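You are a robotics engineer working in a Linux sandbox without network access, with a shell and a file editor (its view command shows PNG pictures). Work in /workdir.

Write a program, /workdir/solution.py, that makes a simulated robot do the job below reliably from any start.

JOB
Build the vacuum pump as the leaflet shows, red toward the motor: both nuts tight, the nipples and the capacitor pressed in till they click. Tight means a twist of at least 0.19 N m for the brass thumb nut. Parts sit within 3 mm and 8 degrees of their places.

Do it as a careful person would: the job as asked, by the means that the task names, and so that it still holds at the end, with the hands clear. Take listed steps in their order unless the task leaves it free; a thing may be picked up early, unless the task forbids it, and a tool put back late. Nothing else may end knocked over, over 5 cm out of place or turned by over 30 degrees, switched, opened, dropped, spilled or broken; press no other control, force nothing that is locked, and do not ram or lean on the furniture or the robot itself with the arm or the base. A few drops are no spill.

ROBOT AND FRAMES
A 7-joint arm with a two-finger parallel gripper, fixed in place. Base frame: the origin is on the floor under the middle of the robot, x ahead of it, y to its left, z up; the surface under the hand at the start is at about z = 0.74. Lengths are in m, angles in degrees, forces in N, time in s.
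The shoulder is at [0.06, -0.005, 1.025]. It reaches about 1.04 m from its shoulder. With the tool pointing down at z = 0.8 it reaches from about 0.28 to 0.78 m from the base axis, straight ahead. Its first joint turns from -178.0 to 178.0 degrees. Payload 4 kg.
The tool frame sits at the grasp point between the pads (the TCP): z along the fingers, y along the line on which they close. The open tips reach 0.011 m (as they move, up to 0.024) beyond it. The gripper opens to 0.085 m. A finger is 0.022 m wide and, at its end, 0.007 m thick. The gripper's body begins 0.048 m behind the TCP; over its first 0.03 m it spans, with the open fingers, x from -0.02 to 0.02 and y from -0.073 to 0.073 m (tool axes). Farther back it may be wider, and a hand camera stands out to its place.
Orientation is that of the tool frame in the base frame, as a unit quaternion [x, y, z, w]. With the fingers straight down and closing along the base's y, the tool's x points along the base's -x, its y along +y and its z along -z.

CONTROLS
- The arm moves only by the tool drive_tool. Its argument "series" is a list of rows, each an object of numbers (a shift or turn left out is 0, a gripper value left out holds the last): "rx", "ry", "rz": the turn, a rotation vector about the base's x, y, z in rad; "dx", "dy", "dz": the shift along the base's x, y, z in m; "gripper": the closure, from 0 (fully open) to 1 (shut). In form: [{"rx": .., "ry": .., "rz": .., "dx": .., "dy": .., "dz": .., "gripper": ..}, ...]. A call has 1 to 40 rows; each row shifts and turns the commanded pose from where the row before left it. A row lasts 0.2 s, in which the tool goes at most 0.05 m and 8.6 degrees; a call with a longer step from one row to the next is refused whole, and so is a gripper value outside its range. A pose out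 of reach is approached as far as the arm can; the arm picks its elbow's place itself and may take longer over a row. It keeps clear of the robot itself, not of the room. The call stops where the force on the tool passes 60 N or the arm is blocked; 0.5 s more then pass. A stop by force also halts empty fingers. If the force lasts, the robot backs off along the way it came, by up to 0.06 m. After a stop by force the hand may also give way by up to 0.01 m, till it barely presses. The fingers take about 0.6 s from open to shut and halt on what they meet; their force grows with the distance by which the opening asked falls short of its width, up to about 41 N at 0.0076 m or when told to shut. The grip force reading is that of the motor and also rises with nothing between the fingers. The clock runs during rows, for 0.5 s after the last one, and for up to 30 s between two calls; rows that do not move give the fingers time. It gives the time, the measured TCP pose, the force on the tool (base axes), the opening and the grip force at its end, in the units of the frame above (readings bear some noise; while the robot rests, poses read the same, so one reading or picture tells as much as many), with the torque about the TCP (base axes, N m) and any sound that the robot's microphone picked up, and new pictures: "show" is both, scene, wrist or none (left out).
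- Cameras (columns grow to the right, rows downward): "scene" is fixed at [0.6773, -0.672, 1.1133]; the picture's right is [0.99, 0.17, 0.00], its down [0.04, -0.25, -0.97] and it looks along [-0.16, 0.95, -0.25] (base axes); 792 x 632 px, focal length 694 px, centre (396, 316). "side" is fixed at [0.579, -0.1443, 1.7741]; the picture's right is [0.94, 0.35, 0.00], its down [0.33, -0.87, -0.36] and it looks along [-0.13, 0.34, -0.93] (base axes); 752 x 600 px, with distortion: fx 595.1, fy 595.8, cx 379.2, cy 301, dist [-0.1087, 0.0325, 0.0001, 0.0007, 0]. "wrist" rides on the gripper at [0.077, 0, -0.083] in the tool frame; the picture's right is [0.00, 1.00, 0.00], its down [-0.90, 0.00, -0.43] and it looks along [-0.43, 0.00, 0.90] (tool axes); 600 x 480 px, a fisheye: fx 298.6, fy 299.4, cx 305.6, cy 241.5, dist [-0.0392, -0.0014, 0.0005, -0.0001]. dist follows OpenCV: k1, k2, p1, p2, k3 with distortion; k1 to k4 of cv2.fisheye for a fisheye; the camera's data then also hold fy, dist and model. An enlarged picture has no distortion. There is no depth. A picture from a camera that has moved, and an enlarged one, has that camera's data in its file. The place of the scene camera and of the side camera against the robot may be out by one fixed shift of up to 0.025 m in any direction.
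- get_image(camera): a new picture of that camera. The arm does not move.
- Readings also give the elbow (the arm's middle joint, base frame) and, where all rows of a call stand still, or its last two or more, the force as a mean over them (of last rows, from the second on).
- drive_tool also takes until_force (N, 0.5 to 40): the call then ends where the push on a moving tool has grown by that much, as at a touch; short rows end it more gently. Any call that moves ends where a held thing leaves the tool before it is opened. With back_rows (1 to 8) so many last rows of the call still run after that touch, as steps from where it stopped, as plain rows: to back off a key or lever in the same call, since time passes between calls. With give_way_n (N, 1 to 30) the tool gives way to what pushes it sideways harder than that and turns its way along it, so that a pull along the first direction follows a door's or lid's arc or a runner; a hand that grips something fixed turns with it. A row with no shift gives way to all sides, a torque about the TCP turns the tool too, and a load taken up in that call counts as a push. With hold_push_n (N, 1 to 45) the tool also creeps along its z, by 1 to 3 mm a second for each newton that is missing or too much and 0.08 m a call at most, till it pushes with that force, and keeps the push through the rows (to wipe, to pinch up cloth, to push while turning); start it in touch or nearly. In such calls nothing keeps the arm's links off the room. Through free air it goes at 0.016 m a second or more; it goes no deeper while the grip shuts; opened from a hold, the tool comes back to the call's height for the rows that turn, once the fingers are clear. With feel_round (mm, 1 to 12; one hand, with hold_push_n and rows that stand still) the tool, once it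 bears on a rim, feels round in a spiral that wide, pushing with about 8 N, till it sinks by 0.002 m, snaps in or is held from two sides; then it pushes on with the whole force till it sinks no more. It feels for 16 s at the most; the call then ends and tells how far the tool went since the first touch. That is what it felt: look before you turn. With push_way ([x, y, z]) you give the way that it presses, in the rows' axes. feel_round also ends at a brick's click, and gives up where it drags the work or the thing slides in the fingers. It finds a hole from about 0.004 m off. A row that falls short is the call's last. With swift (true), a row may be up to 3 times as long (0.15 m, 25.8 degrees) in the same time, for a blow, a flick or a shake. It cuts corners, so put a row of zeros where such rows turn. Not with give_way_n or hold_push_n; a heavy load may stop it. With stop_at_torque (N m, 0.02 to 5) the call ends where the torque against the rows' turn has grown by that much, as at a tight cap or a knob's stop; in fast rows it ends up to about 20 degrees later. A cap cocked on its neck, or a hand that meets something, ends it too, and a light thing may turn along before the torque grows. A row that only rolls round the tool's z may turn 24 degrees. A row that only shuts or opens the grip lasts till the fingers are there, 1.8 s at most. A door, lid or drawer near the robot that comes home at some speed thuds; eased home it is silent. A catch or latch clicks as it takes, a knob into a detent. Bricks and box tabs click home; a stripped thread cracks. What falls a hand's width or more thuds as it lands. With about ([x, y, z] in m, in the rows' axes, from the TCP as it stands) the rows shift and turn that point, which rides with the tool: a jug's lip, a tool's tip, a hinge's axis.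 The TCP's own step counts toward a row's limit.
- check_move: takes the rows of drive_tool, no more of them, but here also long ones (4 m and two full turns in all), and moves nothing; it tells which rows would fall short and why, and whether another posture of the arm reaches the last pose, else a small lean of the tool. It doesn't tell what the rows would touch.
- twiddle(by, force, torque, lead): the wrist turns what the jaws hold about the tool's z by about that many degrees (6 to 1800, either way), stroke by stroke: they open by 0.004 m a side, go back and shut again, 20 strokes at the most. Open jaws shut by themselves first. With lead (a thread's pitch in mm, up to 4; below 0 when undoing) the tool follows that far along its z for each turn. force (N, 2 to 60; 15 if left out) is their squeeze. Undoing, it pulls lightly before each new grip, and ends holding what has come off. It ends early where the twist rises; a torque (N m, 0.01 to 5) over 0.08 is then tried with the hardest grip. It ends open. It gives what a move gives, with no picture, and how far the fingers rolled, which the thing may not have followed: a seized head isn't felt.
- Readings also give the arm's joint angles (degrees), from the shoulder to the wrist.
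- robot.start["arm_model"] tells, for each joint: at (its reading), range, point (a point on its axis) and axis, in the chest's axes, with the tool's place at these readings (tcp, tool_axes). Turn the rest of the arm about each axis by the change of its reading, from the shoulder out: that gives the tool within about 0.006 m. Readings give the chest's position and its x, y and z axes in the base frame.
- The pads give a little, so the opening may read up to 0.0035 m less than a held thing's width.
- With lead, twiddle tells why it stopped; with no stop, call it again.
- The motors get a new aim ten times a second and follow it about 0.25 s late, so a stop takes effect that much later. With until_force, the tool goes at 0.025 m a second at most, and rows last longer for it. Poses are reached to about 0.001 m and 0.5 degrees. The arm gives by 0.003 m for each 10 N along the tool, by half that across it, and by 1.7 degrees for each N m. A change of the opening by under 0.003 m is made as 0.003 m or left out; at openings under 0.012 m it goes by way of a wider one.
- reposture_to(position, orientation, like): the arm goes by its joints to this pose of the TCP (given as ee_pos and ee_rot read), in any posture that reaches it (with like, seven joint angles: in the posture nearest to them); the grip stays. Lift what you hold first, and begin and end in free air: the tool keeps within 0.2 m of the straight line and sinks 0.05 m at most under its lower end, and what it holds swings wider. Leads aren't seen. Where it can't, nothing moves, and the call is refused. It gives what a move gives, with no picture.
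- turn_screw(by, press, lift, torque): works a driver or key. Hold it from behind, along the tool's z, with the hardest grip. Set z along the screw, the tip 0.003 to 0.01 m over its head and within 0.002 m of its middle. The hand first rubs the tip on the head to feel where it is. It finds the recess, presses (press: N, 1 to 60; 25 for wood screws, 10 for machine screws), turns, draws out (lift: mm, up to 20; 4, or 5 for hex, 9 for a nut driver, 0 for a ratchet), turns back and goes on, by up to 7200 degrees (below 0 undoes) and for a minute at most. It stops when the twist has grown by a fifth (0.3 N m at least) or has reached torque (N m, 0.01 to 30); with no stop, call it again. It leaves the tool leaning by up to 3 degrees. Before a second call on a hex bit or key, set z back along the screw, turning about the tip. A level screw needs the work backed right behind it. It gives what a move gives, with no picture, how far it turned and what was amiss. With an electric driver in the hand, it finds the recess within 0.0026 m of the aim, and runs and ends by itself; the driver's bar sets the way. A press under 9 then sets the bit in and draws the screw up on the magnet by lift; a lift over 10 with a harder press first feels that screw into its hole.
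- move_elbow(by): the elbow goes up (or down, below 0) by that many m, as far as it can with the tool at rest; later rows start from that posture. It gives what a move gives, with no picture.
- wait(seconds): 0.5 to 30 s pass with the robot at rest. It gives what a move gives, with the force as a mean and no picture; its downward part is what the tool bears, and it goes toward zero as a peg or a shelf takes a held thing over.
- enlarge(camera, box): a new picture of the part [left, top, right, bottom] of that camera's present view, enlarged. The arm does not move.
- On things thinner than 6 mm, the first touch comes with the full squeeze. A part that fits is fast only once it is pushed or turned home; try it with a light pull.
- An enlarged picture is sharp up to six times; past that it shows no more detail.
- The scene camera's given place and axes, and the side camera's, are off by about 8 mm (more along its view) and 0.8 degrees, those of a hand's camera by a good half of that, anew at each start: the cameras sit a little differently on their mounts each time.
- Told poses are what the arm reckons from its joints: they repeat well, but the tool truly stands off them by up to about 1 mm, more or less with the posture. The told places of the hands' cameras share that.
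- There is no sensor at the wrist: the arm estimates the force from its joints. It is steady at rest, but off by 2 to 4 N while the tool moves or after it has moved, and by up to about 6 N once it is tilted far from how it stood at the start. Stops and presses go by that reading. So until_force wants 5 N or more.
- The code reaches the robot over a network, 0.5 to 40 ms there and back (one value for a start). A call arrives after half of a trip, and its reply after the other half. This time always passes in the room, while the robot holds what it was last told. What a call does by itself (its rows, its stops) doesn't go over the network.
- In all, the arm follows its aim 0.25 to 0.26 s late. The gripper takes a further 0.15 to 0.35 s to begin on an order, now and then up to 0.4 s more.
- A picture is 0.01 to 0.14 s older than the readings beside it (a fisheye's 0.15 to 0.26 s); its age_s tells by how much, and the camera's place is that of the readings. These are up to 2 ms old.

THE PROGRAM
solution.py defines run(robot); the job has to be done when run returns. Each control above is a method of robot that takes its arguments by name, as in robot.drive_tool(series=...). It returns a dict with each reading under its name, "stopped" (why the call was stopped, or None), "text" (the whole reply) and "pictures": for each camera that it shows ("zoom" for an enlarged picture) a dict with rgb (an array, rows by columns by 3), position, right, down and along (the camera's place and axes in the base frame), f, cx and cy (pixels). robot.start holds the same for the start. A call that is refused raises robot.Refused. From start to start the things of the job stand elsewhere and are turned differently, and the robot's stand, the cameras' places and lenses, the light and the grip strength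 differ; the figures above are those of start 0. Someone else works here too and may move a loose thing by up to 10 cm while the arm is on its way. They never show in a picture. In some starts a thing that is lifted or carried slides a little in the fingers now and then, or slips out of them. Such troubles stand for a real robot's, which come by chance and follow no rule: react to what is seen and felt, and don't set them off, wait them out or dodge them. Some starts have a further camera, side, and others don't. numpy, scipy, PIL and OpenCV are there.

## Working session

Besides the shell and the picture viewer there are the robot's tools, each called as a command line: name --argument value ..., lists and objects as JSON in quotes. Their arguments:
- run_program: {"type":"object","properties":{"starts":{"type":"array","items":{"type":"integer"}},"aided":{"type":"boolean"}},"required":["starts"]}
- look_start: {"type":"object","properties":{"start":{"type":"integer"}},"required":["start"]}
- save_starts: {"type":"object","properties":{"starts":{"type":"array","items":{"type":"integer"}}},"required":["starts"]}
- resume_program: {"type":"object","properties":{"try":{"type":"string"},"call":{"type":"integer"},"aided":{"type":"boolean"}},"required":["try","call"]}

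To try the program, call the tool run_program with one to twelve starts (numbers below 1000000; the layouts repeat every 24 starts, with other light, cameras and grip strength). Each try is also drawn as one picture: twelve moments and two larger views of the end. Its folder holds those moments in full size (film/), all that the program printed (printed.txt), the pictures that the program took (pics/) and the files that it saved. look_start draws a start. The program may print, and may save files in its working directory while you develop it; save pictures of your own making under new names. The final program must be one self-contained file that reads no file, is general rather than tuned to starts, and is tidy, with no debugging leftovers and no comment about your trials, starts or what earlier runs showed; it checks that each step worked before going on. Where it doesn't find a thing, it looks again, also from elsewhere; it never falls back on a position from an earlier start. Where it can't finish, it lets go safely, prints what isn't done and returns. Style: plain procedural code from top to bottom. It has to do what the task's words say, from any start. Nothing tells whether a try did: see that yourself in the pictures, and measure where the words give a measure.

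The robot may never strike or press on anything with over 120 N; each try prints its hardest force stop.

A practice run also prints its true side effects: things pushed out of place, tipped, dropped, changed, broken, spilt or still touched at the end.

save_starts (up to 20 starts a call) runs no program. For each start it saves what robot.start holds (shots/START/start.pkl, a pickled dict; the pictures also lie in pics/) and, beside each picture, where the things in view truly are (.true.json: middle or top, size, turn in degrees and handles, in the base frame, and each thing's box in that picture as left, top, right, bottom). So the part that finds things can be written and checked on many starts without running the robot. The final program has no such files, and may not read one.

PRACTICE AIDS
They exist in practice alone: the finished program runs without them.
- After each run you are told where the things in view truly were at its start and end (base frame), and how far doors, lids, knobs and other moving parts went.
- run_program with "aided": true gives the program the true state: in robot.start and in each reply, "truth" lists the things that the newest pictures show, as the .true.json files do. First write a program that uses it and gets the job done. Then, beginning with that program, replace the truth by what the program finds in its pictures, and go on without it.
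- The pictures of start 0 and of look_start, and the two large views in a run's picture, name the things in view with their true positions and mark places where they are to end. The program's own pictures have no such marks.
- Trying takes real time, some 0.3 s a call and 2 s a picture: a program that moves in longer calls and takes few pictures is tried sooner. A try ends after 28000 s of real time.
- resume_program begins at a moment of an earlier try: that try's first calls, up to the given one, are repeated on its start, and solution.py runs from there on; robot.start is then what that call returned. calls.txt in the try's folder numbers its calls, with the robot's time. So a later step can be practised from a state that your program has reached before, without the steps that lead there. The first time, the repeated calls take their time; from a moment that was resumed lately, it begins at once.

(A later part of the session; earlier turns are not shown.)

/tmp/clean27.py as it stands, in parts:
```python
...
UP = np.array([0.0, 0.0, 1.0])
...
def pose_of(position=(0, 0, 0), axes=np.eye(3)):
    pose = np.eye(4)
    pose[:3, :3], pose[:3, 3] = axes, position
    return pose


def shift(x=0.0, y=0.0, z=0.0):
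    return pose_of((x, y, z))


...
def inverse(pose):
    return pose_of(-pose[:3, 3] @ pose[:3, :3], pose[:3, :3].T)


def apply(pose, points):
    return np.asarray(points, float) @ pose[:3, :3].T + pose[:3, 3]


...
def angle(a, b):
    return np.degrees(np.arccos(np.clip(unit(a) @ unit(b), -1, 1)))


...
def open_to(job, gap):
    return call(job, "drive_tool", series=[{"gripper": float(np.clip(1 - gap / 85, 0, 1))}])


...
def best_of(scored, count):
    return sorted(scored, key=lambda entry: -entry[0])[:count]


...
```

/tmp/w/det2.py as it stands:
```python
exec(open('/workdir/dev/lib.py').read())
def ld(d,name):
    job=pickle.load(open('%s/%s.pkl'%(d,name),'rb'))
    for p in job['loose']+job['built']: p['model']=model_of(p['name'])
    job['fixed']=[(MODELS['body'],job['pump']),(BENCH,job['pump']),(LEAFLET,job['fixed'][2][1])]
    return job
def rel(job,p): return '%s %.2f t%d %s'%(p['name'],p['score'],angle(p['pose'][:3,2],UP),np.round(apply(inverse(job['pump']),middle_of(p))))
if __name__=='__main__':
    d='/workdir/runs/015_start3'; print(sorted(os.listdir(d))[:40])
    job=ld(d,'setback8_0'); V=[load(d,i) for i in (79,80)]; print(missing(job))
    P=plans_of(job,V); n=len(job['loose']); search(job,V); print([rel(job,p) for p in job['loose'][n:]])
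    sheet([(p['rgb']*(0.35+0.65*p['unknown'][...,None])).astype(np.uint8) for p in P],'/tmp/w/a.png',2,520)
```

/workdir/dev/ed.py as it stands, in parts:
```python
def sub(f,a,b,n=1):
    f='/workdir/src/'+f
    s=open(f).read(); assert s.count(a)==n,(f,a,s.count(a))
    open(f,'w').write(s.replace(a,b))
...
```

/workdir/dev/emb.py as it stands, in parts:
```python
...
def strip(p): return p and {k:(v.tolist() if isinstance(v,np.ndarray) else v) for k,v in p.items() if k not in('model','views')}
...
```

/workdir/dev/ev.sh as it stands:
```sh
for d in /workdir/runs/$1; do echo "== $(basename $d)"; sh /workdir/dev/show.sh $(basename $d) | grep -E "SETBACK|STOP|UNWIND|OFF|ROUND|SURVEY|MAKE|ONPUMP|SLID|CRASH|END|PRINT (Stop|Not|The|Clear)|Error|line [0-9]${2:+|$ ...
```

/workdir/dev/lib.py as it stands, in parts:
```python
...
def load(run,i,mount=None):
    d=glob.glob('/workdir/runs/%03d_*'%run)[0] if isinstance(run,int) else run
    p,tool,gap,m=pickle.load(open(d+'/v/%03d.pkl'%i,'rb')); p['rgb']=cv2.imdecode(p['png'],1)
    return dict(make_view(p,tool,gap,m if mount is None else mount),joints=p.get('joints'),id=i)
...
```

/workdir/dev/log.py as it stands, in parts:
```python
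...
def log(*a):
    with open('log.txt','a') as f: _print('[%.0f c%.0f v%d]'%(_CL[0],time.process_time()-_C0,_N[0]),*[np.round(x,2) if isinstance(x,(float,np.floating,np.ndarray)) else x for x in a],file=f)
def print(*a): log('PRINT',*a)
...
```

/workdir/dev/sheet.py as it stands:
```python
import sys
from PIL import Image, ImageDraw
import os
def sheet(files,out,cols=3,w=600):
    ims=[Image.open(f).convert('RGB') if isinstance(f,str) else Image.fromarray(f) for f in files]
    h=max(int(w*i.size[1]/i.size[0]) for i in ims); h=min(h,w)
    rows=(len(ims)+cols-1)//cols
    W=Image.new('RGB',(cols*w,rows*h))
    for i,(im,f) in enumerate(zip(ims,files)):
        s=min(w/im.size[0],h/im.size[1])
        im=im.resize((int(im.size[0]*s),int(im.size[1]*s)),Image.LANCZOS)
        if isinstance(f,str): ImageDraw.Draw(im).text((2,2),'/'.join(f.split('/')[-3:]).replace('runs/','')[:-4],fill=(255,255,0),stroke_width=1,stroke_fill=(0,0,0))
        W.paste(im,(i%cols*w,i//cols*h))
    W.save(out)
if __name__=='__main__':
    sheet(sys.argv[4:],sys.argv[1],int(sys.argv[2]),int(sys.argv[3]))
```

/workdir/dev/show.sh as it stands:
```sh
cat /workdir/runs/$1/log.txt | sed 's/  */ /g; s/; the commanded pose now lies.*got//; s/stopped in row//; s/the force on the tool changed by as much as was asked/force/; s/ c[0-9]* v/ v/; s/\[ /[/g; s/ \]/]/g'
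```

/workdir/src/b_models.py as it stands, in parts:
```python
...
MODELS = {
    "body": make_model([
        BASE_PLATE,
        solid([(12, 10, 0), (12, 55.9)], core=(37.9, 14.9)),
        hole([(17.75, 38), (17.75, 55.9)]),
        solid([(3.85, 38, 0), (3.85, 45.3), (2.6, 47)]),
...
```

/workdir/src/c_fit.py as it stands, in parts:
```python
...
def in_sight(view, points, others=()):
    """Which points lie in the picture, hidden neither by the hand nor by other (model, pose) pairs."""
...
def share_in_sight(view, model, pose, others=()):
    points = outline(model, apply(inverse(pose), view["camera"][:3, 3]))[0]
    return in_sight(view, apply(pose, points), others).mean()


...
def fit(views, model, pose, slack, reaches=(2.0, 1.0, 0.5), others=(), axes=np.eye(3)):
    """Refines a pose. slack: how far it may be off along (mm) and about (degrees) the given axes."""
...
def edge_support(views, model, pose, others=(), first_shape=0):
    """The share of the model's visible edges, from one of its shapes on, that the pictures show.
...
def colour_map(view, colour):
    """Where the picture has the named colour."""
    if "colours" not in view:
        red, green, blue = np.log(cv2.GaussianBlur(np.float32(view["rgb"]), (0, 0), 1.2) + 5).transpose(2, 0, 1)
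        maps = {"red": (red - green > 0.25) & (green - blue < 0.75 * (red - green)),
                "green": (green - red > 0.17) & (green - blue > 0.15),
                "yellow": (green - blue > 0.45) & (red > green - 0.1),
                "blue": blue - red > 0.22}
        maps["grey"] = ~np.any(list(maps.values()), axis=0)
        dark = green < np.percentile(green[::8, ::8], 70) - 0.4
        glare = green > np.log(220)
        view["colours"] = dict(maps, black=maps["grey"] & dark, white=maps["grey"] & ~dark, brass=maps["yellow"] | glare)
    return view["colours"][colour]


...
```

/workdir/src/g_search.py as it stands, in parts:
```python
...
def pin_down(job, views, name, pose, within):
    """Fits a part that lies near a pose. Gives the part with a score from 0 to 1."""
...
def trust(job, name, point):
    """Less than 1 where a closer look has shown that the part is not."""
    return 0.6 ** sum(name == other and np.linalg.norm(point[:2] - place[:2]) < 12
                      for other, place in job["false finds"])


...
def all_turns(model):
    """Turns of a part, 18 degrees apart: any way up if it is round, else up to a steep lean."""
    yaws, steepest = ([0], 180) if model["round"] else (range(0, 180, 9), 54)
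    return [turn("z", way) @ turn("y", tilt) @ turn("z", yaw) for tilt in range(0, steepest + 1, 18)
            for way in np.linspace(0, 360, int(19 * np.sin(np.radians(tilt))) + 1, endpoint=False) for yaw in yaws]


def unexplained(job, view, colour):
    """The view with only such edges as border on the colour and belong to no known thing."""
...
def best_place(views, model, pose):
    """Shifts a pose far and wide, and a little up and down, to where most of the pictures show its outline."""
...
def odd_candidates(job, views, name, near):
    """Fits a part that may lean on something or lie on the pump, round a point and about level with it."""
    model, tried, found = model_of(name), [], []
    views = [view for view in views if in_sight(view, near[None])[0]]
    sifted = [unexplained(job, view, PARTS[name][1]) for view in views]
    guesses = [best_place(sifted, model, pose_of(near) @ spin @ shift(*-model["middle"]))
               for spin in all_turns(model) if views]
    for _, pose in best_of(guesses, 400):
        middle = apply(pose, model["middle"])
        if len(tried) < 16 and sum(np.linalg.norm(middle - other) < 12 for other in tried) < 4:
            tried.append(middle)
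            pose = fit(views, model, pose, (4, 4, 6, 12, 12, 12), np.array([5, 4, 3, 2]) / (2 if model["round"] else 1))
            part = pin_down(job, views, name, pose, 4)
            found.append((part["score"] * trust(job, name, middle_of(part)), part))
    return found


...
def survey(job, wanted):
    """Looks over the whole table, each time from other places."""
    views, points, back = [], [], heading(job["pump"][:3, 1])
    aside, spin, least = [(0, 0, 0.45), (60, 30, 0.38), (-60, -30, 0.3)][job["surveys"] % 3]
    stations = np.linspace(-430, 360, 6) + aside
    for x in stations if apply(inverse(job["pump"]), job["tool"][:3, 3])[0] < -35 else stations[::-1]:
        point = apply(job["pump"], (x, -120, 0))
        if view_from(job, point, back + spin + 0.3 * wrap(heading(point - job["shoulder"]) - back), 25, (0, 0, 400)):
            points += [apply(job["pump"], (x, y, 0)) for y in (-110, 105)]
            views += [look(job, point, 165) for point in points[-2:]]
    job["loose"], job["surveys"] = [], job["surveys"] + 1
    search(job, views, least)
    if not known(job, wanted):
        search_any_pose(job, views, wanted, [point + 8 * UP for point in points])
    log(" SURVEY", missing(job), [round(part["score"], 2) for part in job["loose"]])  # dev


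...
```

run_program --starts '[16,40]' --aided true

```text
start 16: the program ran to its end; ended at 298 s after 191 calls; force stops 0; side effects: none; picture: runs/031_start16/film.png
truly, at the start (base frame, m): piston middle [0.443, 0.222, 0.759], turned -128.0 degrees; diaphragm middle [0.531, 0.372, 0.762], turned -126.0 degrees; chamber plate middle [0.293, 0.38, 0.756], turned -91.0 degrees; valve plate middle [0.325, 0.243, 0.755], turned -45.0 degrees; red valve middle [0.414, 0.189, 0.757], turned 101.0 degrees; blue valve middle [0.462, 0.137, 0.757], turned 45.0 degrees; pump gasket middle [0.489, 0.336, 0.759], turned -43.0 degrees; pump head middle [0.769, 0.021, 0.76], turned -157.0 degrees; steel collar middle [0.669, 0.27, 0.754], turned -109.0 degrees; steel collar middle [0.677, -0.132, 0.754], turned 60.0 degrees; brass thumb nut middle [0.411, 0.052, 0.752], turned -7.0 degrees; brass thumb nut middle [0.704, -0.079, 0.757], turned 50.0 degrees; red hose nipple middle [0.74, -0.137, 0.758], turned 124.0 degrees; blue hose nipple middle [0.747, -0.186, 0.758], turned 86.0 degrees; motor capacitor middle [0.636, -0.103, 0.762], turned 15.0 degrees
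truly, at the end (base frame, m): piston middle [0.443, 0.222, 0.759], turned -128.0 degrees; diaphragm middle [0.531, 0.372, 0.762], turned -126.0 degrees; chamber plate middle [0.293, 0.38, 0.756], turned -91.0 degrees; valve plate middle [0.325, 0.243, 0.755], turned -45.0 degrees; red valve middle [0.414, 0.189, 0.757], turned 101.0 degrees; blue valve middle [0.462, 0.137, 0.757], turned 45.0 degrees; pump gasket middle [0.489, 0.336, 0.759], turned -43.0 degrees; pump head middle [0.769, 0.021, 0.76], turned -157.0 degrees; steel collar middle [0.669, 0.27, 0.754], turned -109.0 degrees; steel collar middle [0.677, -0.132, 0.754], turned 60.0 degrees; brass thumb nut middle [0.628, 0.109, 0.868], turned -125.0 degrees; brass thumb nut middle [0.573, 0.164, 0.868], turned 4.0 degrees; red hose nipple middle [0.739, -0.136, 0.758], turned 136.0 degrees; blue hose nipple middle [0.746, -0.185, 0.758], turned 149.0 degrees; motor capacitor middle [0.638, -0.103, 0.763], turned 15.0 degrees; pump body middle [0.586, 0.172, 0.809], turned -45.0 degrees

start 40: the program ran to its end; ended at 373 s after 221 calls; force stops 0; side effects: none; picture: runs/031_start40/film.png
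truly, at the start (base frame, m): piston middle [0.443, 0.222, 0.759], turned -128.0 degrees; diaphragm middle [0.531, 0.372, 0.762], turned -126.0 degrees; chamber plate middle [0.293, 0.38, 0.756], turned -91.0 degrees; valve plate middle [0.325, 0.243, 0.755], turned -45.0 degrees; red valve middle [0.414, 0.189, 0.757], turned 101.0 degrees; blue valve middle [0.462, 0.137, 0.757], turned 45.0 degrees; pump gasket middle [0.489, 0.336, 0.759], turned -43.0 degrees; pump head middle [0.769, 0.021, 0.76], turned -157.0 degrees; steel collar middle [0.669, 0.27, 0.754], turned -109.0 degrees; steel collar middle [0.677, -0.132, 0.754], turned 60.0 degrees; brass thumb nut middle [0.411, 0.052, 0.752], turned -7.0 degrees; brass thumb nut middle [0.704, -0.079, 0.757], turned 50.0 degrees; red hose nipple middle [0.74, -0.137, 0.758], turned 124.0 degrees; blue hose nipple middle [0.747, -0.186, 0.758], turned 86.0 degrees; motor capacitor middle [0.636, -0.103, 0.762], turned 15.0 degrees; pump body middle [0.586, 0.172, 0.809], turned -45.0 degrees
truly, at the end (base frame, m): piston middle [0.443, 0.222, 0.759], turned -128.0 degrees; diaphragm middle [0.531, 0.372, 0.762], turned -126.0 degrees; chamber plate middle [0.293, 0.38, 0.756], turned -91.0 degrees; valve plate middle [0.325, 0.243, 0.755], turned -45.0 degrees; red valve middle [0.414, 0.189, 0.757], turned 101.0 degrees; blue valve middle [0.462, 0.137, 0.757], turned 45.0 degrees; pump gasket middle [0.488, 0.336, 0.759], turned -43.0 degrees; pump head middle [0.769, 0.021, 0.76], turned -157.0 degrees; steel collar middle [0.669, 0.27, 0.754], turned -109.0 degrees; steel collar middle [0.677, -0.132, 0.754], turned 60.0 degrees; brass thumb nut middle [0.628, 0.109, 0.868], turned -134.0 degrees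; brass thumb nut middle [0.573, 0.164, 0.868], turned 20.0 degrees; red hose nipple middle [0.739, -0.136, 0.758], turned 136.0 degrees; blue hose nipple middle [0.746, -0.185, 0.758], turned 149.0 degrees; motor capacitor middle [0.638, -0.103, 0.763], turned 15.0 degrees; pump body middle [0.586, 0.172, 0.809], turned -45.0 degrees
```

```bash
cd /workdir && W=150 sh dev/ev.sh '031*' 'take|close|put down|DONE|inspect'
```

```text
== 031_start16
[84 v24] SURVEY ['nut']
[122 v26] close nut 0.94 0
[122 v26] take nut [226. -79. 7.] tilt 0 slant 0 (24.5, 36.5)
[148 v31] inspect 0.93 0.93 [0.13 -0.1 6.26 -0.15 -0.2 0.]
[148 v31] DONE 10
[171 v43] ONPUMP 0.52 [-72.67 -188.25 -5.87 59.41 39.6 -88.98]
[171 v43] SURVEY []
[213 v45] close nut 0.82 63
[213 v45] take nut [-75. -193. 2.] tilt 63 slant 0 (24.5, 36.5)
[232 v47] put down [-39.61 -109.23 19.85 -7.06 1.14 170.63] [-0.6 -1.7 0.8]
[242 v49] close nut 0.95 0
[242 v49] take nut [-39. -109. 7.] tilt 0 slant 0 (24.5, 36.5)
[246 v50] SETBACK nut it is no longer where it was
[251 v52] close nut 0.0 0
[266 v56] ROUND []
[274 v58] close nut 0.98 0
[274 v58] take nut [47. -107. 7.] tilt 0 slant 0 (24.5, 36.5)
[294 v63] inspect 0.93 0.93 [0.04 -0.04 6.17 -0.02 -0.18 -0.]
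[294 v63] DONE 11
[298 v63] END real 360
== 031_start40
[81 v24] SURVEY ['nut']
[112 v26] close nut 0.94 0
[112 v26] take nut [226. -79. 7.] tilt 0 slant 0 (24.5, 36.5)
[138 v31] inspect 0.92 0.92 [0.02 0.02 6.2 0.36 -0.01 -0.]
[138 v31] DONE 10
[161 v43] ONPUMP 0.42 [-367.33 72.69 6.71 95.88 -5.52 -146.99]
[161 v43] SURVEY ['nut']
[161 v43] SETBACK nut it is nowhere to be seen
[202 v45] inspect 0.33 0.0 [0.02 1.3 0.34 -1.09 -0.47 0.04]
[217 v49] ONPUMP 0.29 [31.51 2.76 65.11 69.4 69.54 -68.21]
[217 v49] ROUND ['nut']
[266 v61] SURVEY []
[294 v63] close nut 0.83 63
[294 v63] take nut [-75. -194. 2.] tilt 63 slant 8 (24.5, 36.5)
[313 v64] SETBACK nut the fingers did not get round it
[318 v66] close nut 0.82 63
[318 v66] take nut [-75. -194. 1.] tilt 63 slant 0 (24.5, 36.5)
[337 v68] put down [-38.33 -109.84 19.85 -6.82 1.17 168.46] [0. 0.9 0.5]
[346 v70] close nut 0.99 0
[346 v70] take nut [-38. -110. 7.] tilt 0 slant 0 (24.5, 36.5)
[369 v75] inspect 0.92 0.92 [0.13 -0.11 6.38 0.04 -0.05 0.]
[369 v75] DONE 11
[373 v75] END real 440
```

```bash
cd /workdir && sh dev/show.sh 031_start40 | grep -A4 'tilt 63' | cut -c1-140; cat > /tmp/w/t5.py <<'E'
__name__='x'; exec(open('/tmp/w/det2.py').read())
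np.set_printoptions(legacy='1.25',suppress=True)
T=pickle.load(open('/tmp/w/nut16.pkl','rb')); M=MODELS['nut']; ims=[]
for d,j in (('/workdir/runs/031_start40','setback1_0'),('/workdir/runs/031_start16','setback1_0')):
    job=ld(d,j); job['loose']=[p for p in job['loose'] if p['name']!='nut']; job['false finds']=[]
    V=[load(d,i) for i in range(32,44)]
    p=pin_down(job,V,'nut',T,4); print(rel(job,p),[(v['id'],round(edge_support([v],M,p['pose']),2)) for v in V if share_in_sight(v,M,T)>.5])
    for x in (np.linspace(-430,360,6)+60)[1:3]:
        m=apply(job['pump'],(x,-110,8)); W=[v for v in V if in_sight(v,m[None])[0]]; S=[unexplained(job,v,'brass') for v in W]
        g=best_of([best_place(S,M,pose_of(m)@s@shift(*-M['middle'])) for s in all_turns(M)],6)
        print([v['id'] for v in W],[(round(s,2),int(angle(q[:3,2],UP)),np.round(apply(inverse(job['pump'])@q,M['middle'])).tolist()) for s,q in g])
        print([rel(job,p) for _,p in best_of(odd_candidates(job,V,'nut',m),3)])
E
python3 /tmp/w/t5.py
```

```text
[294 v63] take nut [-75. -194. 2.] tilt 63 slant 8 (24.5, 36.5)
[308 v64] hover 0.83 [0.16 -0.25 0.02]
[312 v64] at grip [0.98 1.05 -5.91 0.3 0.02 0.02] [0.9 -0.1 2.]
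[312 v64] gap 36.4 24.5
[313 v64] SETBACK nut the fingers did not get round it
--
[318 v66] take nut [-75. -194. 1.] tilt 63 slant 0 (24.5, 36.5)
[323 v67] hover 0.84 [0.06 -0.55 0.01]
[326 v67] at grip [-0.28 1.24 -0.16 0.08 0.14 -0.34] [2.4 -0.2 0.1]
[327 v67] gap 24.7 24.5
[334 v68] held 0.87 [-0.02 -0.13 -0. 0. -0.09 -1.73]
nut 0.21 t63 [ -75. -194.    2.] []
[32, 34, 36] [(0.1, 6, [-76.0, -198.0, -10.0]), (0.1, 92, [-231.0, -127.0, -10.0]), (0.09, 41, [-274.0, -123.0, -10.0]), (0.09, 97, [-84.0, -198.0, -10.0]), (0.09, 16, [-232.0, -133.0, -10.0]), (0.09, 87, [-228.0, -128.0, -10.0])]
['nut 0.14 t134 [ -73. -191.   -7.]', 'nut 0.14 t118 [ -65. -193.  -10.]', 'nut 0.00 t10 [ -75. -205.  -10.]']
[34, 36, 38] [(0.09, 59, [-76.0, -196.0, -10.0]), (0.09, 61, [-75.0, -201.0, -10.0]), (0.08, 122, [-75.0, -199.0, -10.0]), (0.08, 9, [-75.0, -197.0, -10.0]), (0.08, 85, [-73.0, -199.0, -10.0]), (0.08, 95, [-75.0, -195.0, -10.0])]
['nut 0.14 t89 [ -63. -196.    2.]', 'nut 0.11 t59 [ -63. -192.   -6.]', 'nut 0.00 t63 [ -75. -201.   -9.]']
nut 0.52 t63 [ -74. -193.    1.] [(36, 0.74)]
[32, 34, 36] [(0.12, 67, [-76.0, -196.0, -10.0]), (0.12, 108, [-271.0, -152.0, -10.0]), (0.12, 116, [-77.0, -199.0, -10.0]), (0.12, 127, [-75.0, -198.0, -10.0]), (0.11, 61, [-76.0, -197.0, -10.0]), (0.11, 7, [-76.0, -200.0, -10.0])]
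['nut 0.53 t63 [ -74. -194.   -3.]', 'nut 0.52 t63 [ -74. -194.   -3.]', 'nut 0.35 t116 [ -75. -198.   -2.]']
[34, 36, 38] [(0.18, 59, [-75.0, -196.0, -10.0]), (0.13, 131, [-75.0, -198.0, -10.0]), (0.13, 48, [-76.0, -201.0, -10.0]), (0.12, 24, [-74.0, -194.0, -10.0]), (0.12, 156, [-75.0, -196.0, -10.0]), (0.12, 95, [-75.0, -195.0, -10.0])]
['nut 0.52 t63 [ -74. -194.   -3.]', 'nut 0.34 t50 [ -76. -198.   -0.]', 'nut 0.34 t26 [ -73. -191.   -3.]']
```

```bash
cd /workdir && cat > /tmp/w/t7.py <<'E'
__name__='x'; exec(open('/tmp/w/det2.py').read())
ims=[]
for d,j,a,n in eval(sys.argv[1]):
    d='/workdir/runs/'+d; job=ld(d,j); V=[load(d,i) for i in range(a,a+n)]
    g=np.dstack(np.meshgrid(np.arange(-510,440,4.),np.arange(345,-225,-4.),0)); P=apply(job['pump'],g.reshape(-1,3))
    c=sum(cv2.erode(in_sight(v,P).reshape(g.shape[:2]).astype(np.uint8),np.ones((7,7),np.uint8)) for v in V)
    im=np.array([(255,0,0),(90,90,90),(160,160,160),(210,210,210)]+[(255,255,255)]*9,np.uint8)[c]
    cv2.rectangle(im,((510-433)//4,(345-143)//4),((510+363)//4,(345+183)//4),(0,0,255),1); ims.append(cv2.resize(im,None,fx=1.6,fy=1.6,interpolation=0))
Image.fromarray(np.vstack([np.hstack(ims[:3]),np.hstack(ims[3:6])])).save('/tmp/w/a.png')
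E
python3 /tmp/w/t7.py "[('030_start16','job1',13,12),('030_start16','job1',25,12),('030_start16','job1',37,12),('031_start40','setback1_0',32,12),('023_start50','job1',13,12),('023_start51','job1',13,12)]"
```

```text
(no output)
```

View /tmp/w/a.png

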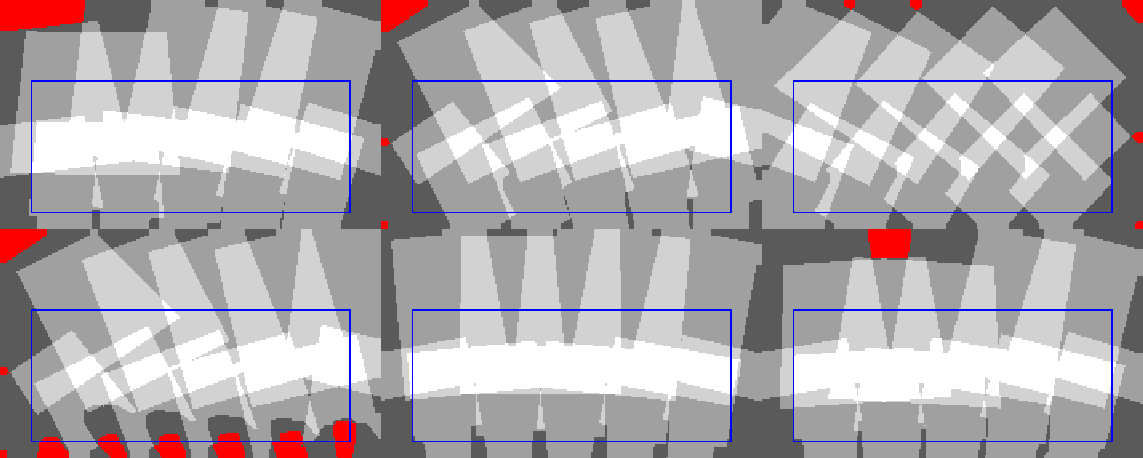

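```bash
cd /workdir && cat > /tmp/e.py <<'E'
exec(open('/workdir/dev/ed.py').read())
sub('g_search.py','''            points += [apply(job["pump"], (x, y, 0)) for y in (-110, 105)]
''','''            open_to(job, 85)
            points += [apply(job["pump"], (x, y, 0)) for y in (-110, 105)]
''')
sub('g_search.py','"""Looks over the whole table, each time from other places."""','"""Looks over the whole table, each time from other places, with the fingers out of the way."""')
sub('g_search.py','''            pose = fit(views, model, pose, (4, 4, 6, 12, 12, 12), np.array([5, 4, 3, 2]) / (2 if model["round"] else 1))
''','''            pose = fit(views, model, pose, (4, 4, 6, 12, 12, 12), (2.5, 2, 1.5, 1) if model["round"] else (5, 4, 3, 2))
''')
sub('c_fit.py','''        glare = green > np.log(220)
        view["colours"] = dict(maps, black=maps["grey"] & dark, white=maps["grey"] & ~dark, brass=maps["yellow"] | glare)
''','''        glaring = green > np.log(220)
        maps["brass"] = maps["yellow"] | glaring
        view["colours"] = dict(maps, black=maps["grey"] & dark, white=maps["grey"] & ~dark)
''')
E
python3 /tmp/e.py; python3 dev/clean.py; python3 -c "import solution"
```

```text
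unused top: ['run']
1901 lines; longest 120 ; over 125: []
```

run_program --starts '[18,19,20,21,22,23]'

```text
start 18: the program ran to its end; ended at 1542 s after 844 calls; force stops 0; side effects: none; picture: runs/032_start18/film.png
truly, at the start (base frame, m): piston middle [0.394, 0.22, 0.759], turned -153.0 degrees; diaphragm middle [0.443, 0.528, 0.763], turned 132.0 degrees; chamber plate middle [0.192, 0.47, 0.756], turned 46.0 degrees; valve plate middle [0.273, 0.245, 0.75], turned 129.0 degrees; red valve middle [0.418, 0.268, 0.757], turned 69.0 degrees; blue valve middle [0.32, 0.349, 0.757], turned 57.0 degrees; pump gasket middle [0.42, 0.479, 0.759], turned -45.0 degrees; pump head middle [0.612, -0.038, 0.76], turned 179.0 degrees; steel collar middle [0.56, 0.181, 0.754], turned -98.0 degrees; steel collar middle [0.677, 0.145, 0.754], turned -47.0 degrees; brass thumb nut middle [0.59, 0.109, 0.757], turned -29.0 degrees; brass thumb nut middle [0.717, 0.218, 0.757], turned -70.0 degrees; red hose nipple middle [0.793, 0.184, 0.758], turned -21.0 degrees; blue hose nipple middle [0.785, 0.113, 0.758], turned 144.0 degrees; motor capacitor middle [0.737, 0.024, 0.763], turned 78.0 degrees; blue plug middle [0.862, -0.183, 0.746], turned 135.0 degrees
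truly, at the end (base frame, m): piston middle [0.53, 0.278, 0.797], turned 132.0 degrees; diaphragm middle [0.53, 0.278, 0.813], turned -45.0 degrees; chamber plate middle [0.53, 0.278, 0.815], turned -46.0 degrees; valve plate middle [0.53, 0.277, 0.826], turned -45.0 degrees; red valve middle [0.521, 0.286, 0.832], turned -8.0 degrees; blue valve middle [0.539, 0.268, 0.832], turned 8.0 degrees; pump gasket middle [0.53, 0.278, 0.832], turned 135.0 degrees; pump head middle [0.529, 0.278, 0.844], turned -45.0 degrees; steel collar middle [0.503, 0.306, 0.851], turned 171.0 degrees; steel collar middle [0.557, 0.251, 0.851], turned -111.0 degrees; brass thumb nut middle [0.502, 0.306, 0.862], turned -145.0 degrees; brass thumb nut middle [0.557, 0.25, 0.862], turned 30.0 degrees; red hose nipple middle [0.521, 0.287, 0.863], turned -170.0 degrees; blue hose nipple middle [0.538, 0.269, 0.863], turned 168.0 degrees; motor capacitor middle [0.508, 0.374, 0.784], turned -68.0 degrees; pump body middle [0.516, 0.313, 0.809], turned -45.0 degrees
chamber plate: it slipped out of the fingers
blue valve: it slipped out of the fingers
blue valve: it is no longer where it was
nut: it slipped out of the fingers
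The pump is built.

start 19: the program ran to its end; ended at 1214 s after 639 calls; force stops 0; side effects: none; picture: runs/032_start19/film.png
truly, at the start (base frame, m): piston middle [0.367, 0.306, 0.759], turned -45.0 degrees; diaphragm middle [0.344, 0.588, 0.757], turned -144.0 degrees; chamber plate middle [0.233, 0.301, 0.756], turned 67.0 degrees; valve plate middle [0.467, 0.098, 0.755], turned -10.0 degrees; red valve middle [0.36, 0.245, 0.757], turned 165.0 degrees; blue valve middle [0.402, 0.238, 0.757], turned 154.0 degrees; pump gasket middle [0.42, 0.409, 0.759], turned -45.0 degrees; pump head middle [0.607, 0.018, 0.76], turned 45.0 degrees; steel collar middle [0.356, 0.124, 0.754], turned -29.0 degrees; steel collar middle [0.568, -0.066, 0.754], turned -78.0 degrees; brass thumb nut middle [0.673, 0.25, 0.757], turned -113.0 degrees; brass thumb nut middle [0.687, -0.05, 0.757], turned -177.0 degrees; red hose nipple middle [0.602, -0.108, 0.758], turned 98.0 degrees; blue hose nipple middle [0.748, 0.092, 0.758], turned 57.0 degrees; motor capacitor middle [0.674, 0.097, 0.762], turned -152.0 degrees
truly, at the end (base frame, m): piston middle [0.53, 0.207, 0.797], turned -137.0 degrees; diaphragm middle [0.529, 0.207, 0.813], turned 135.0 degrees; chamber plate middle [0.53, 0.207, 0.815], turned -46.0 degrees; valve plate middle [0.53, 0.207, 0.826], turned -46.0 degrees; red valve middle [0.521, 0.216, 0.832], turned 75.0 degrees; blue valve middle [0.538, 0.198, 0.832], turned 79.0 degrees; pump gasket middle [0.53, 0.207, 0.832], turned 134.0 degrees; pump head middle [0.53, 0.207, 0.844], turned -45.0 degrees; steel collar middle [0.502, 0.234, 0.851], turned -114.0 degrees; steel collar middle [0.557, 0.179, 0.851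], turned -121.0 degrees; brass thumb nut middle [0.502, 0.235, 0.862], turned 119.0 degrees; brass thumb nut middle [0.557, 0.179, 0.862], turned 82.0 degrees; red hose nipple middle [0.521, 0.215, 0.863], turned -168.0 degrees; blue hose nipple middle [0.539, 0.198, 0.863], turned -121.0 degrees; motor capacitor middle [0.508, 0.303, 0.784], turned -101.0 degrees; pump body middle [0.516, 0.242, 0.809], turned -45.0 degrees
The pump is built.

start 20: the program ran to its end; ended at 1271 s after 685 calls; force stops 0; side effects: none; picture: runs/032_start20/film.png
truly, at the start (base frame, m): piston middle [0.455, 0.238, 0.759], turned 26.0 degrees; diaphragm middle [0.409, 0.551, 0.764], turned 7.0 degrees; chamber plate middle [0.255, 0.592, 0.756], turned 39.0 degrees; valve plate middle [0.266, 0.301, 0.755], turned -26.0 degrees; red valve middle [0.38, 0.3, 0.757], turned 62.0 degrees; blue valve middle [0.399, 0.389, 0.757], turned -168.0 degrees; pump gasket middle [0.42, 0.479, 0.759], turned -45.0 degrees; pump head middle [0.727, 0.232, 0.76], turned 53.0 degrees; steel collar middle [0.807, 0.04, 0.754], turned 45.0 degrees; steel collar middle [0.656, -0.042, 0.754], turned -7.0 degrees; brass thumb nut middle [0.538, 0.45, 0.757], turned 35.0 degrees; brass thumb nut middle [0.613, 0.091, 0.757], turned 69.0 degrees; red hose nipple middle [0.796, 0.123, 0.758], turned 54.0 degrees; blue hose nipple middle [0.668, 0.083, 0.758], turned -64.0 degrees; motor capacitor middle [0.595, -0.001, 0.762], turned 149.0 degrees
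truly, at the end (base frame, m): piston middle [0.53, 0.278, 0.797], turned -49.0 degrees; diaphragm middle [0.53, 0.278, 0.813], turned -45.0 degrees; chamber plate middle [0.53, 0.278, 0.815], turned -45.0 degrees; valve plate middle [0.53, 0.278, 0.826], turned -45.0 degrees; red valve middle [0.521, 0.286, 0.832], turned -25.0 degrees; blue valve middle [0.539, 0.269, 0.832], turned 118.0 degrees; pump gasket middle [0.53, 0.278, 0.832], turned 135.0 degrees; pump head middle [0.53, 0.278, 0.844], turned -45.0 degrees; steel collar middle [0.557, 0.25, 0.851], turned 0.0 degrees; steel collar middle [0.502, 0.305, 0.851], turned -52.0 degrees; brass thumb nut middle [0.557, 0.25, 0.862], turned -125.0 degrees; brass thumb nut middle [0.502, 0.305, 0.862], turned -61.0 degrees; red hose nipple middle [0.522, 0.287, 0.863], turned -130.0 degrees; blue hose nipple middle [0.539, 0.269, 0.863], turned -126.0 degrees; motor capacitor middle [0.507, 0.374, 0.785], turned -66.0 degrees; pump body middle [0.516, 0.313, 0.809], turned -45.0 degrees
nut: it slipped out of the fingers
nut: it slipped out of the fingers
blue nipple: it is no longer where it was
The pump is built.

start 21: the program ran to its end; ended at 1262 s after 642 calls; force stops 0; side effects: none; picture: runs/032_start21/film.png
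truly, at the start (base frame, m): piston middle [0.332, 0.412, 0.759], turned -45.0 degrees; diaphragm middle [0.324, 0.502, 0.764], turned -136.0 degrees; chamber plate middle [0.162, 0.524, 0.756], turned -111.0 degrees; valve plate middle [0.242, 0.378, 0.755], turned 98.0 degrees; red valve middle [0.354, 0.38, 0.757], turned -56.0 degrees; blue valve middle [0.321, 0.314, 0.757], turned 77.0 degrees; pump gasket middle [0.385, 0.515, 0.759], turned -46.0 degrees; pump head middle [0.561, 0.1, 0.76], turned -107.0 degrees; steel collar middle [0.573, -0.02, 0.754], turned 138.0 degrees; steel collar middle [0.73, 0.157, 0.754], turned 139.0 degrees; brass thumb nut middle [0.531, 0.449, 0.757], turned 69.0 degrees; brass thumb nut middle [0.664, 0.161, 0.757], turned -77.0 degrees; red hose nipple middle [0.61, 0.027, 0.758], turned 110.0 degrees; blue hose nipple middle [0.759, 0.22, 0.758], turned 109.0 degrees; motor capacitor middle [0.625, -0.025, 0.762], turned 21.0 degrees; pump body middle [0.48, 0.349, 0.809], turned -45.0 degrees
truly, at the end (base frame, m): piston middle [0.495, 0.313, 0.797], turned -148.0 degrees; diaphragm middle [0.494, 0.313, 0.813], turned 135.0 degrees; chamber plate middle [0.495, 0.313, 0.815], turned 135.0 degrees; valve plate middle [0.495, 0.313, 0.826], turned -45.0 degrees; red valve middle [0.486, 0.321, 0.832], turned -117.0 degrees; blue valve middle [0.504, 0.304, 0.832], turned -14.0 degrees; pump gasket middle [0.494, 0.313, 0.832], turned 135.0 degrees; pump head middle [0.495, 0.314, 0.844], turned -45.0 degrees; steel collar middle [0.523, 0.285, 0.851], turned 93.0 degrees; steel collar middle [0.467, 0.342, 0.851], turned 76.0 degrees; brass thumb nut middle [0.467, 0.341, 0.862], turned -111.0 degrees; brass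 thumb nut middle [0.522, 0.286, 0.862], turned 162.0 degrees; red hose nipple middle [0.486, 0.323, 0.863], turned -150.0 degrees; blue hose nipple middle [0.504, 0.305, 0.863], turned -121.0 degrees; motor capacitor middle [0.472, 0.41, 0.784], turned -16.0 degrees; pump body middle [0.481, 0.349, 0.809], turned -45.0 degrees
The pump is built.

start 22: the program ran to its end; ended at 2569 s after 1272 calls; force stops 0; side effects: pump nut0 on the floor; picture: runs/032_start22/film.png
truly, at the start (base frame, m): piston middle [0.422, 0.173, 0.759], turned -71.0 degrees; diaphragm middle [0.352, 0.563, 0.757], turned 76.0 degrees; chamber plate middle [0.317, 0.26, 0.756], turned 46.0 degrees; valve plate middle [0.199, 0.311, 0.755], turned 80.0 degrees; red valve middle [0.46, 0.139, 0.757], turned 91.0 degrees; blue valve middle [0.351, 0.208, 0.757], turned 179.0 degrees; pump gasket middle [0.455, 0.373, 0.759], turned -45.0 degrees; pump head middle [0.71, -0.102, 0.76], turned -133.0 degrees; steel collar middle [0.811, -0.071, 0.754], turned 138.0 degrees; steel collar middle [0.631, -0.132, 0.754], turned -129.0 degrees; brass thumb nut middle [0.387, 0.101, 0.757], turned 59.0 degrees; brass thumb nut middle [0.66, -0.028, 0.757], turned 81.0 degrees; red hose nipple middle [0.786, 0.003, 0.758], turned 52.0 degrees; blue hose nipple middle [0.831, 0.083, 0.758], turned -54.0 degrees; motor capacitor middle [0.741, -0.013, 0.762], turned -133.0 degrees; pump body middle [0.551, 0.207, 0.809], turned -45.0 degrees
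truly, at the end (base frame, m): piston middle [0.565, 0.172, 0.797], turned -146.0 degrees; diaphragm middle [0.565, 0.171, 0.813], turned -45.0 degrees; chamber plate middle [0.565, 0.172, 0.815], turned -45.0 degrees; valve plate middle [0.565, 0.172, 0.826], turned -45.0 degrees; red valve middle [0.557, 0.18, 0.832], turned 31.0 degrees; blue valve middle [0.574, 0.163, 0.832], turned 105.0 degrees; pump gasket middle [0.565, 0.171, 0.832], turned -45.0 degrees; pump head middle [0.566, 0.172, 0.844], turned -45.0 degrees; steel collar middle [0.593, 0.144, 0.851], turned 94.0 degrees; steel collar middle [0.538, 0.199, 0.851], turned -158.0 degrees; brass thumb nut middle [0.247, -0.084, 0.007], turned 147.0 degrees; brass thumb nut middle [0.537, 0.199, 0.862], turned -28.0 degrees; red hose nipple middle [0.785, 0.004, 0.758], turned 142.0 degrees; blue hose nipple middle [0.83, 0.082, 0.758], turned -142.0 degrees; motor capacitor middle [0.74, -0.013, 0.763], turned 175.0 degrees
truly, parts that move: door lever turns from 0 (shut) to 40 (open) degrees: -0 at the start, -0 to -0 on the way, -0 at the end
valve plate: it slipped out of the fingers
nut: it slipped out of the fingers
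nut: it is nowhere to be seen
nut: it is nowhere to be seen
nut: it is nowhere to be seen
nut: it is nowhere to be seen
nut: it is nowhere to be seen
nut: it is nowhere to be seen
nut: it is nowhere to be seen
nut: it is nowhere to be seen
nut: it is nowhere to be seen
nut: it is nowhere to be seen
nut: it is nowhere to be seen
Stopped: the nut could not be fitted.
Not done: nut, red nipple, blue nipple, capacitor

start 23: the program ran to its end; ended at 1396 s after 746 calls; force stops 0; side effects: none; picture: runs/032_start23/film.png
truly, at the start (base frame, m): piston middle [0.507, 0.347, 0.759], turned 88.0 degrees; diaphragm middle [0.361, 0.599, 0.755], turned 140.0 degrees; chamber plate middle [0.292, 0.411, 0.756], turned -175.0 degrees; valve plate middle [0.395, 0.349, 0.755], turned 26.0 degrees; red valve middle [0.528, 0.193, 0.757], turned 70.0 degrees; blue valve middle [0.482, 0.298, 0.757], turned -2.0 degrees; pump gasket middle [0.526, 0.444, 0.759], turned -45.0 degrees; pump head middle [0.853, 0.175, 0.76], turned -37.0 degrees; steel collar middle [0.594, 0.177, 0.754], turned 97.0 degrees; steel collar middle [0.839, 0.003, 0.754], turned 6.0 degrees; brass thumb nut middle [0.624, -0.018, 0.752], turned 1.0 degrees; brass thumb nut middle [0.721, 0.059, 0.757], turned -123.0 degrees; red hose nipple middle [0.722, -0.009, 0.758], turned 139.0 degrees; blue hose nipple middle [0.758, 0.04, 0.758], turned 119.0 degrees; motor capacitor middle [0.782, 0.13, 0.762], turned 98.0 degrees; pump body middle [0.622, 0.278, 0.809], turned -45.0 degrees
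truly, at the end (base frame, m): piston middle [0.636, 0.243, 0.797], turned 28.0 degrees; diaphragm middle [0.636, 0.243, 0.813], turned -45.0 degrees; chamber plate middle [0.636, 0.242, 0.815], turned 134.0 degrees; valve plate middle [0.637, 0.243, 0.826], turned -45.0 degrees; red valve middle [0.628, 0.251, 0.832], turned -7.0 degrees; blue valve middle [0.645, 0.233, 0.832], turned -86.0 degrees; pump gasket middle [0.636, 0.242, 0.832], turned -45.0 degrees; pump head middle [0.636, 0.243, 0.844], turned -45.0 degrees; steel collar middle [0.608, 0.27, 0.851], turned 158.0 degrees; steel collar middle [0.663, 0.215, 0.851], turned -55.0 degrees; brass thumb nut middle [0.663, 0.215, 0.862], turned -144.0 degrees; brass thumb nut middle [0.608, 0.27, 0.862], turned 149.0 degrees; red hose nipple middle [0.628, 0.252, 0.863], turned 78.0 degrees; blue hose nipple middle [0.645, 0.234, 0.863], turned -112.0 degrees; motor capacitor middle [0.614, 0.339, 0.784], turned -170.0 degrees; pump body middle [0.622, 0.278, 0.809], turned -45.0 degrees
The pump is built.
```

```bash
cd /workdir; cp solution.py /workdir/dev/clean32.py; for d in runs/01[2-9]* runs/02[0-3]*; do [ -f $d/log.txt ] && grep -H "slipped out" $d/log.txt | grep SETBACK | sed 's/runs.//; s/.log.txt//; s/it slipped.*//' ; done | tr '\n' ';'; ls runs/032_start22 runs/032_start22/film; ls runs/032_start22/pics | wc -l; ls runs/032_start22/pics | sed -n 1,6p; grep -n twiddle runs/032_start22/calls.txt
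```

```text
015_start1:[389 c26 v79]  SETBACK collar ;015_start1:[449 c29 v90]  SETBACK collar ;015_start2:[151 c16 v34]  SETBACK diaphragm ;015_start3:[420 c25 v78]  SETBACK collar ;020_start1:[514 c53 v94]  SETBACK nut ;020_start6:[763 c65 v128]  SETBACK capacitor ;021_start3:[263 c39 v46]  SETBACK valve plate ;021_start3:[473 c51 v81]  SETBACK collar ;022_start0:[243 c36 v47]  SETBACK chamber plate ;022_start0:[510 c53 v94]  SETBACK collar ;022_start0:[598 c60 v109]  SETBACK nut ;022_start25:[126 c38 v27]  SETBACK piston ;022_start26:[133 c39 v27]  SETBACK piston ;022_start26:[222 c43 v38]  SETBACK chamber plate ;022_start26:[531 c62 v87]  SETBACK collar ;022_start26:[633 c70 v104]  SETBACK nut ;022_start26:[840 c82 v134]  SETBACK blue nipple ;022_start26:[1003 c98 v154]  SETBACK capacitor ;022_start30:[152 c32 v34]  SETBACK piston ;022_start30:[261 c37 v52]  SETBACK chamber plate ;022_start30:[330 c41 v63]  SETBACK valve plate ;022_start30:[365 c43 v68]  SETBACK valve plate ;022_start30:[500 c51 v91]  SETBACK gasket ;022_start4:[133 c38 v27]  SETBACK piston ;022_start7:[180 c35 v34]  SETBACK diaphragm ;022_start7:[333 c43 v55]  SETBACK valve plate ;022_start7:[470 c49 v78]  SETBACK gasket ;022_start7:[612 c60 v98]  SETBACK collar ;022_start7:[704 c65 v114]  SETBACK nut ;022_start7:[902 c74 v140]  SETBACK blue nipple ;022_start7:[1009 c83 v155]  SETBACK capacitor ;023_start52:[316 c39 v61]  SETBACK red valve ;runs/032_start22:
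calls.txt
film
film.png
pics
printed.txt
solution.py

runs/032_start22/film:
00_0s.png
01_51s.png
02_120s.png
03_191s.png
04_303s.png
05_419s.png
06_802s.png
07_1149s.png
08_1443s.png
09_1817s.png
10_2169s.png
11_2569s.png
812
000_scene.json
000_scene.png
000_side.json
000_side.png
000_wrist.json
000_wrist.png
377:377 576.7 s twiddle
378:378 647.6 s twiddle
379:379 698.7 s twiddle
```

```bash
cd /workdir && sed -n 379,412p runs/032_start22/calls.txt | tr '\n' ';'; n=$(head -379 runs/032_start22/calls.txt | grep -c enlarge); echo $n; ls runs/032_start22/pics/*.png | sed -n "$((n+4)),$((n+14))p" > /tmp/w/l.txt; python3 - <<'E'
import sys; sys.path.insert(0,'/workdir/dev')
from sheet import sheet
from PIL import Image
import numpy as np, json
L=[l.strip() for l in open('/tmp/w/l.txt')][2:10]
for l in L: print(l[-14:],np.round(json.load(open('/workdir/'+l[:-4]+'.json'))['position'],3))
sheet([np.array(Image.open('/workdir/'+l).convert('RGB')) for l in L],'/tmp/w/a.png',4,330)
E
```

```text
379 698.7 s twiddle;380 699.8 s drive_tool;381 701.0 s drive_tool;382 702.0 s wait;383 702.0 s enlarge;384 702.0 s enlarge;385 706.3 s drive_tool;386 707.3 s wait;387 707.3 s enlarge;388 709.1 s drive_tool;389 710.1 s wait;390 710.1 s enlarge;391 711.3 s drive_tool;392 712.8 s drive_tool;393 713.8 s wait;394 713.8 s enlarge;395 714.6 s drive_tool;396 716.3 s drive_tool;397 718.1 s drive_tool;398 719.2 s drive_tool;399 719.9 s drive_tool;400 721.6 s drive_tool;401 723.4 s drive_tool;402 725.5 s drive_tool;403 726.5 s wait;404 726.5 s enlarge;405 730.7 s drive_tool;406 731.5 s move_elbow;407 732.5 s wait;408 732.5 s enlarge;409 749.0 s drive_tool;410 750.5 s move_elbow;411 751.5 s wait;412 751.5 s enlarge;102
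/1224_zoom.png [0.25  0.327 1.153]
/1229_zoom.png [0.138 0.439 1.152]
/1230_zoom.png [0.138 0.439 1.152]
/1233_zoom.png [ 0.744 -0.061  0.979]
/1236_zoom.png [0.741 0.08  0.979]
/1241_zoom.png [ 0.739 -0.162  1.152]
/1242_zoom.png [ 0.739 -0.162  1.152]
/1246_zoom.png [ 0.627 -0.05   1.152]
```

View /tmp/w/a.png

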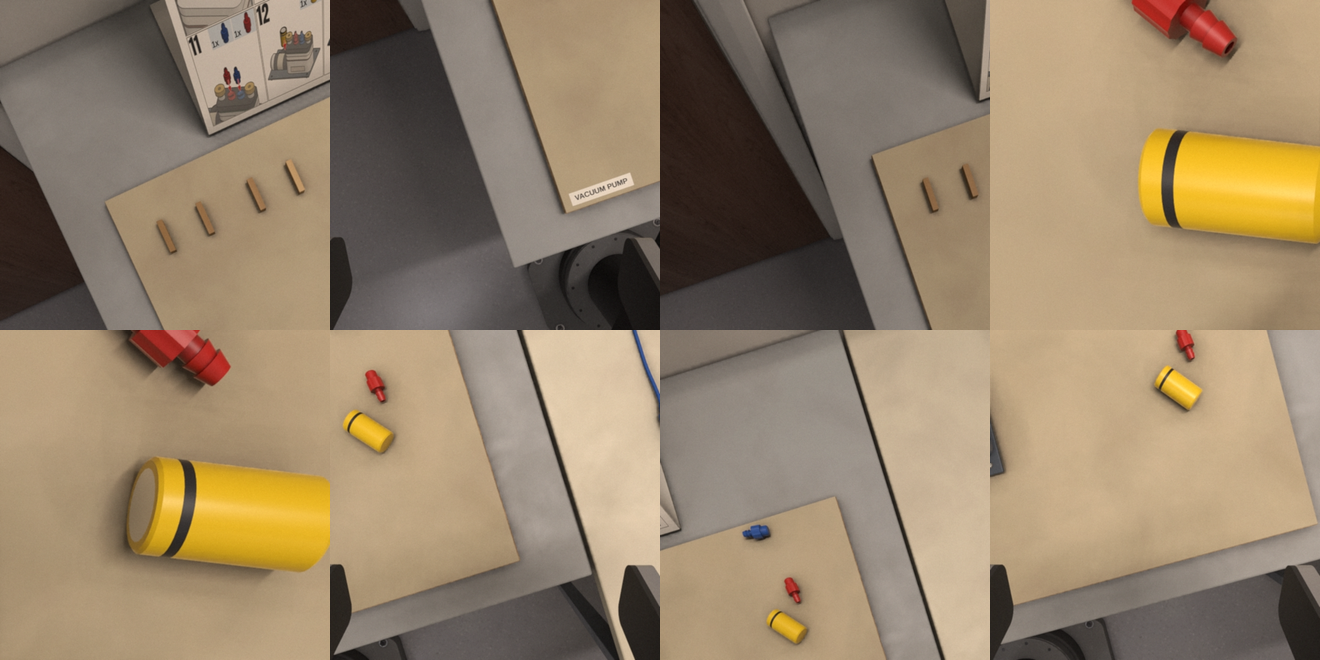

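```bash
cd /workdir && cat > dev/pics.py <<'E'
import sys; sys.path.insert(0,'/workdir/dev')
from sheet import sheet
from PIL import Image
import numpy as np, json
L=['/workdir/runs/%s/pics/%03d_zoom.png'%(a.split(':')[0],int(n)) for a in sys.argv[3:] for n in a.split(':')[1].split(',')]
for l in L: print(l[-14:],np.round(json.load(open(l[:-4]+'.json'))['position'],3))
sheet([np.array(Image.open(l).convert('RGB')) for l in L],'/tmp/w/a.png',int(sys.argv[2]),int(sys.argv[1]))
E
python3 dev/pics.py 330 4 032_start22:387,394,404,408; for r in 020_start1:nut 015_start1:collar 015_start3:collar 021_start3:collar 023_start52:red 020_start6:capacitor; do echo == $r; grep -B3 -A4 "SETBACK ${r#*:}.*slipped" runs/${r%:*}/log.txt | grep -E "STOP|take|gap" | cut -c1-150; grep -B6 "SETBACK ${r#*:}.*slipped" runs/${r%:*}/log.txt | grep take | cut -c1-100; done
```

```text
== 020_start1:nut
[510 c53 v94]    gap 24.8 24.5
[514 c53 v94]   STOP stopped in row 13: the held thing left the tool; the commanded pose is now the measured one | thud [ 0.  -1.3 -0.1]
[533 c55 v98]  take nut [ 80. -42.   7.] tilt 0 slant 0 (24.5, 36.5)
[502 c53 v93]  take nut [ 129. -160.    7.] tilt 0 slant 0 (24.5, 36.5)
== 015_start1:collar
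[388 c26 v79]    gap 16.1 17
[389 c26 v79]   STOP stopped in row 3: the held thing left the tool; the commanded pose is now the measured one | None [ 0.3 -0.1 -0.1]
[407 c28 v83]  take collar [201.  14.   5.] tilt 0 slant 0 (17, 29)
[445 c29 v90]    gap 16.8 17
[449 c29 v90]   STOP stopped in row 10: the held thing left the tool; the commanded pose is now the measured one | None [1.1 0.1 0.5]
[468 c30 v94]  take collar [188. -15.   5.] tilt 0 slant 0 (17, 29)
[380 c26 v78]  take collar [201.  12.   5.] tilt 1 slant 1 (17, 29)
[438 c29 v89]  take collar [ 382. -124.   -6.] tilt 0 slant 0 (17, 29)
== 015_start3:collar
[415 c25 v78]    gap 16.8 17
[420 c25 v78]   STOP stopped in row 13: the held thing left the tool; the commanded pose is now the measured one | thud [ 0.5 -1.3 -0.5]
[440 c27 v82]  take collar [ 253. -168.    5.] tilt 0 slant 0 (17, 29)
[403 c25 v77]  take collar [  90. -202.   -5.] tilt 1 slant 1 (17, 29)
== 021_start3:collar
[470 c51 v81]    gap 16.8 17
[473 c51 v81]   STOP stopped in row 5: the held thing left the tool; the commanded pose is now the measured one | None [-1.5 -1.3 -1.1]
[492 c53 v85]  take collar [  79. -159.    5.] tilt 0 slant 0 (17, 29)
[459 c51 v80]  take collar [  90. -202.   -5.] tilt 0 slant 0 (17, 29)
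== 023_start52:red
[315 c39 v61]    gap 14.8 15
[316 c39 v61]   STOP stopped in row 3: the held thing left the tool; the commanded pose is now the measured one | None [-0.5  0.1  1.5]
[307 c39 v60]  take red valve [-184. -102.    8.] tilt 0 slant 0 (15, 27)
== 020_start6:capacitor
[760 c65 v128]    gap 24.9 25
[763 c65 v128]   STOP stopped in row 4: the held thing left the tool; the commanded pose is now the measured one | None [-1.2  0.7 -1.1]
[782 c69 v132]  take capacitor [ 89. -20.  12.] tilt 90 slant 45 (25, 37)
[750 c65 v127]  take capacitor [120.   9.  12.] tilt 90 slant 45 (25, 37)Traceback (most recent call last):
  File "/workdir/dev/pics.py", line 6, in <module>
    for l in L: print(l[-14:],np.round(json.load(open(l[:-4]+'.json'))['position'],3))
                                                 ~~~~^^^^^^^^^^^^^^^^
FileNotFoundError: [Errno 2] No such file or directory: '/workdir/runs/032_start22/pics/387_zoom.json'
```

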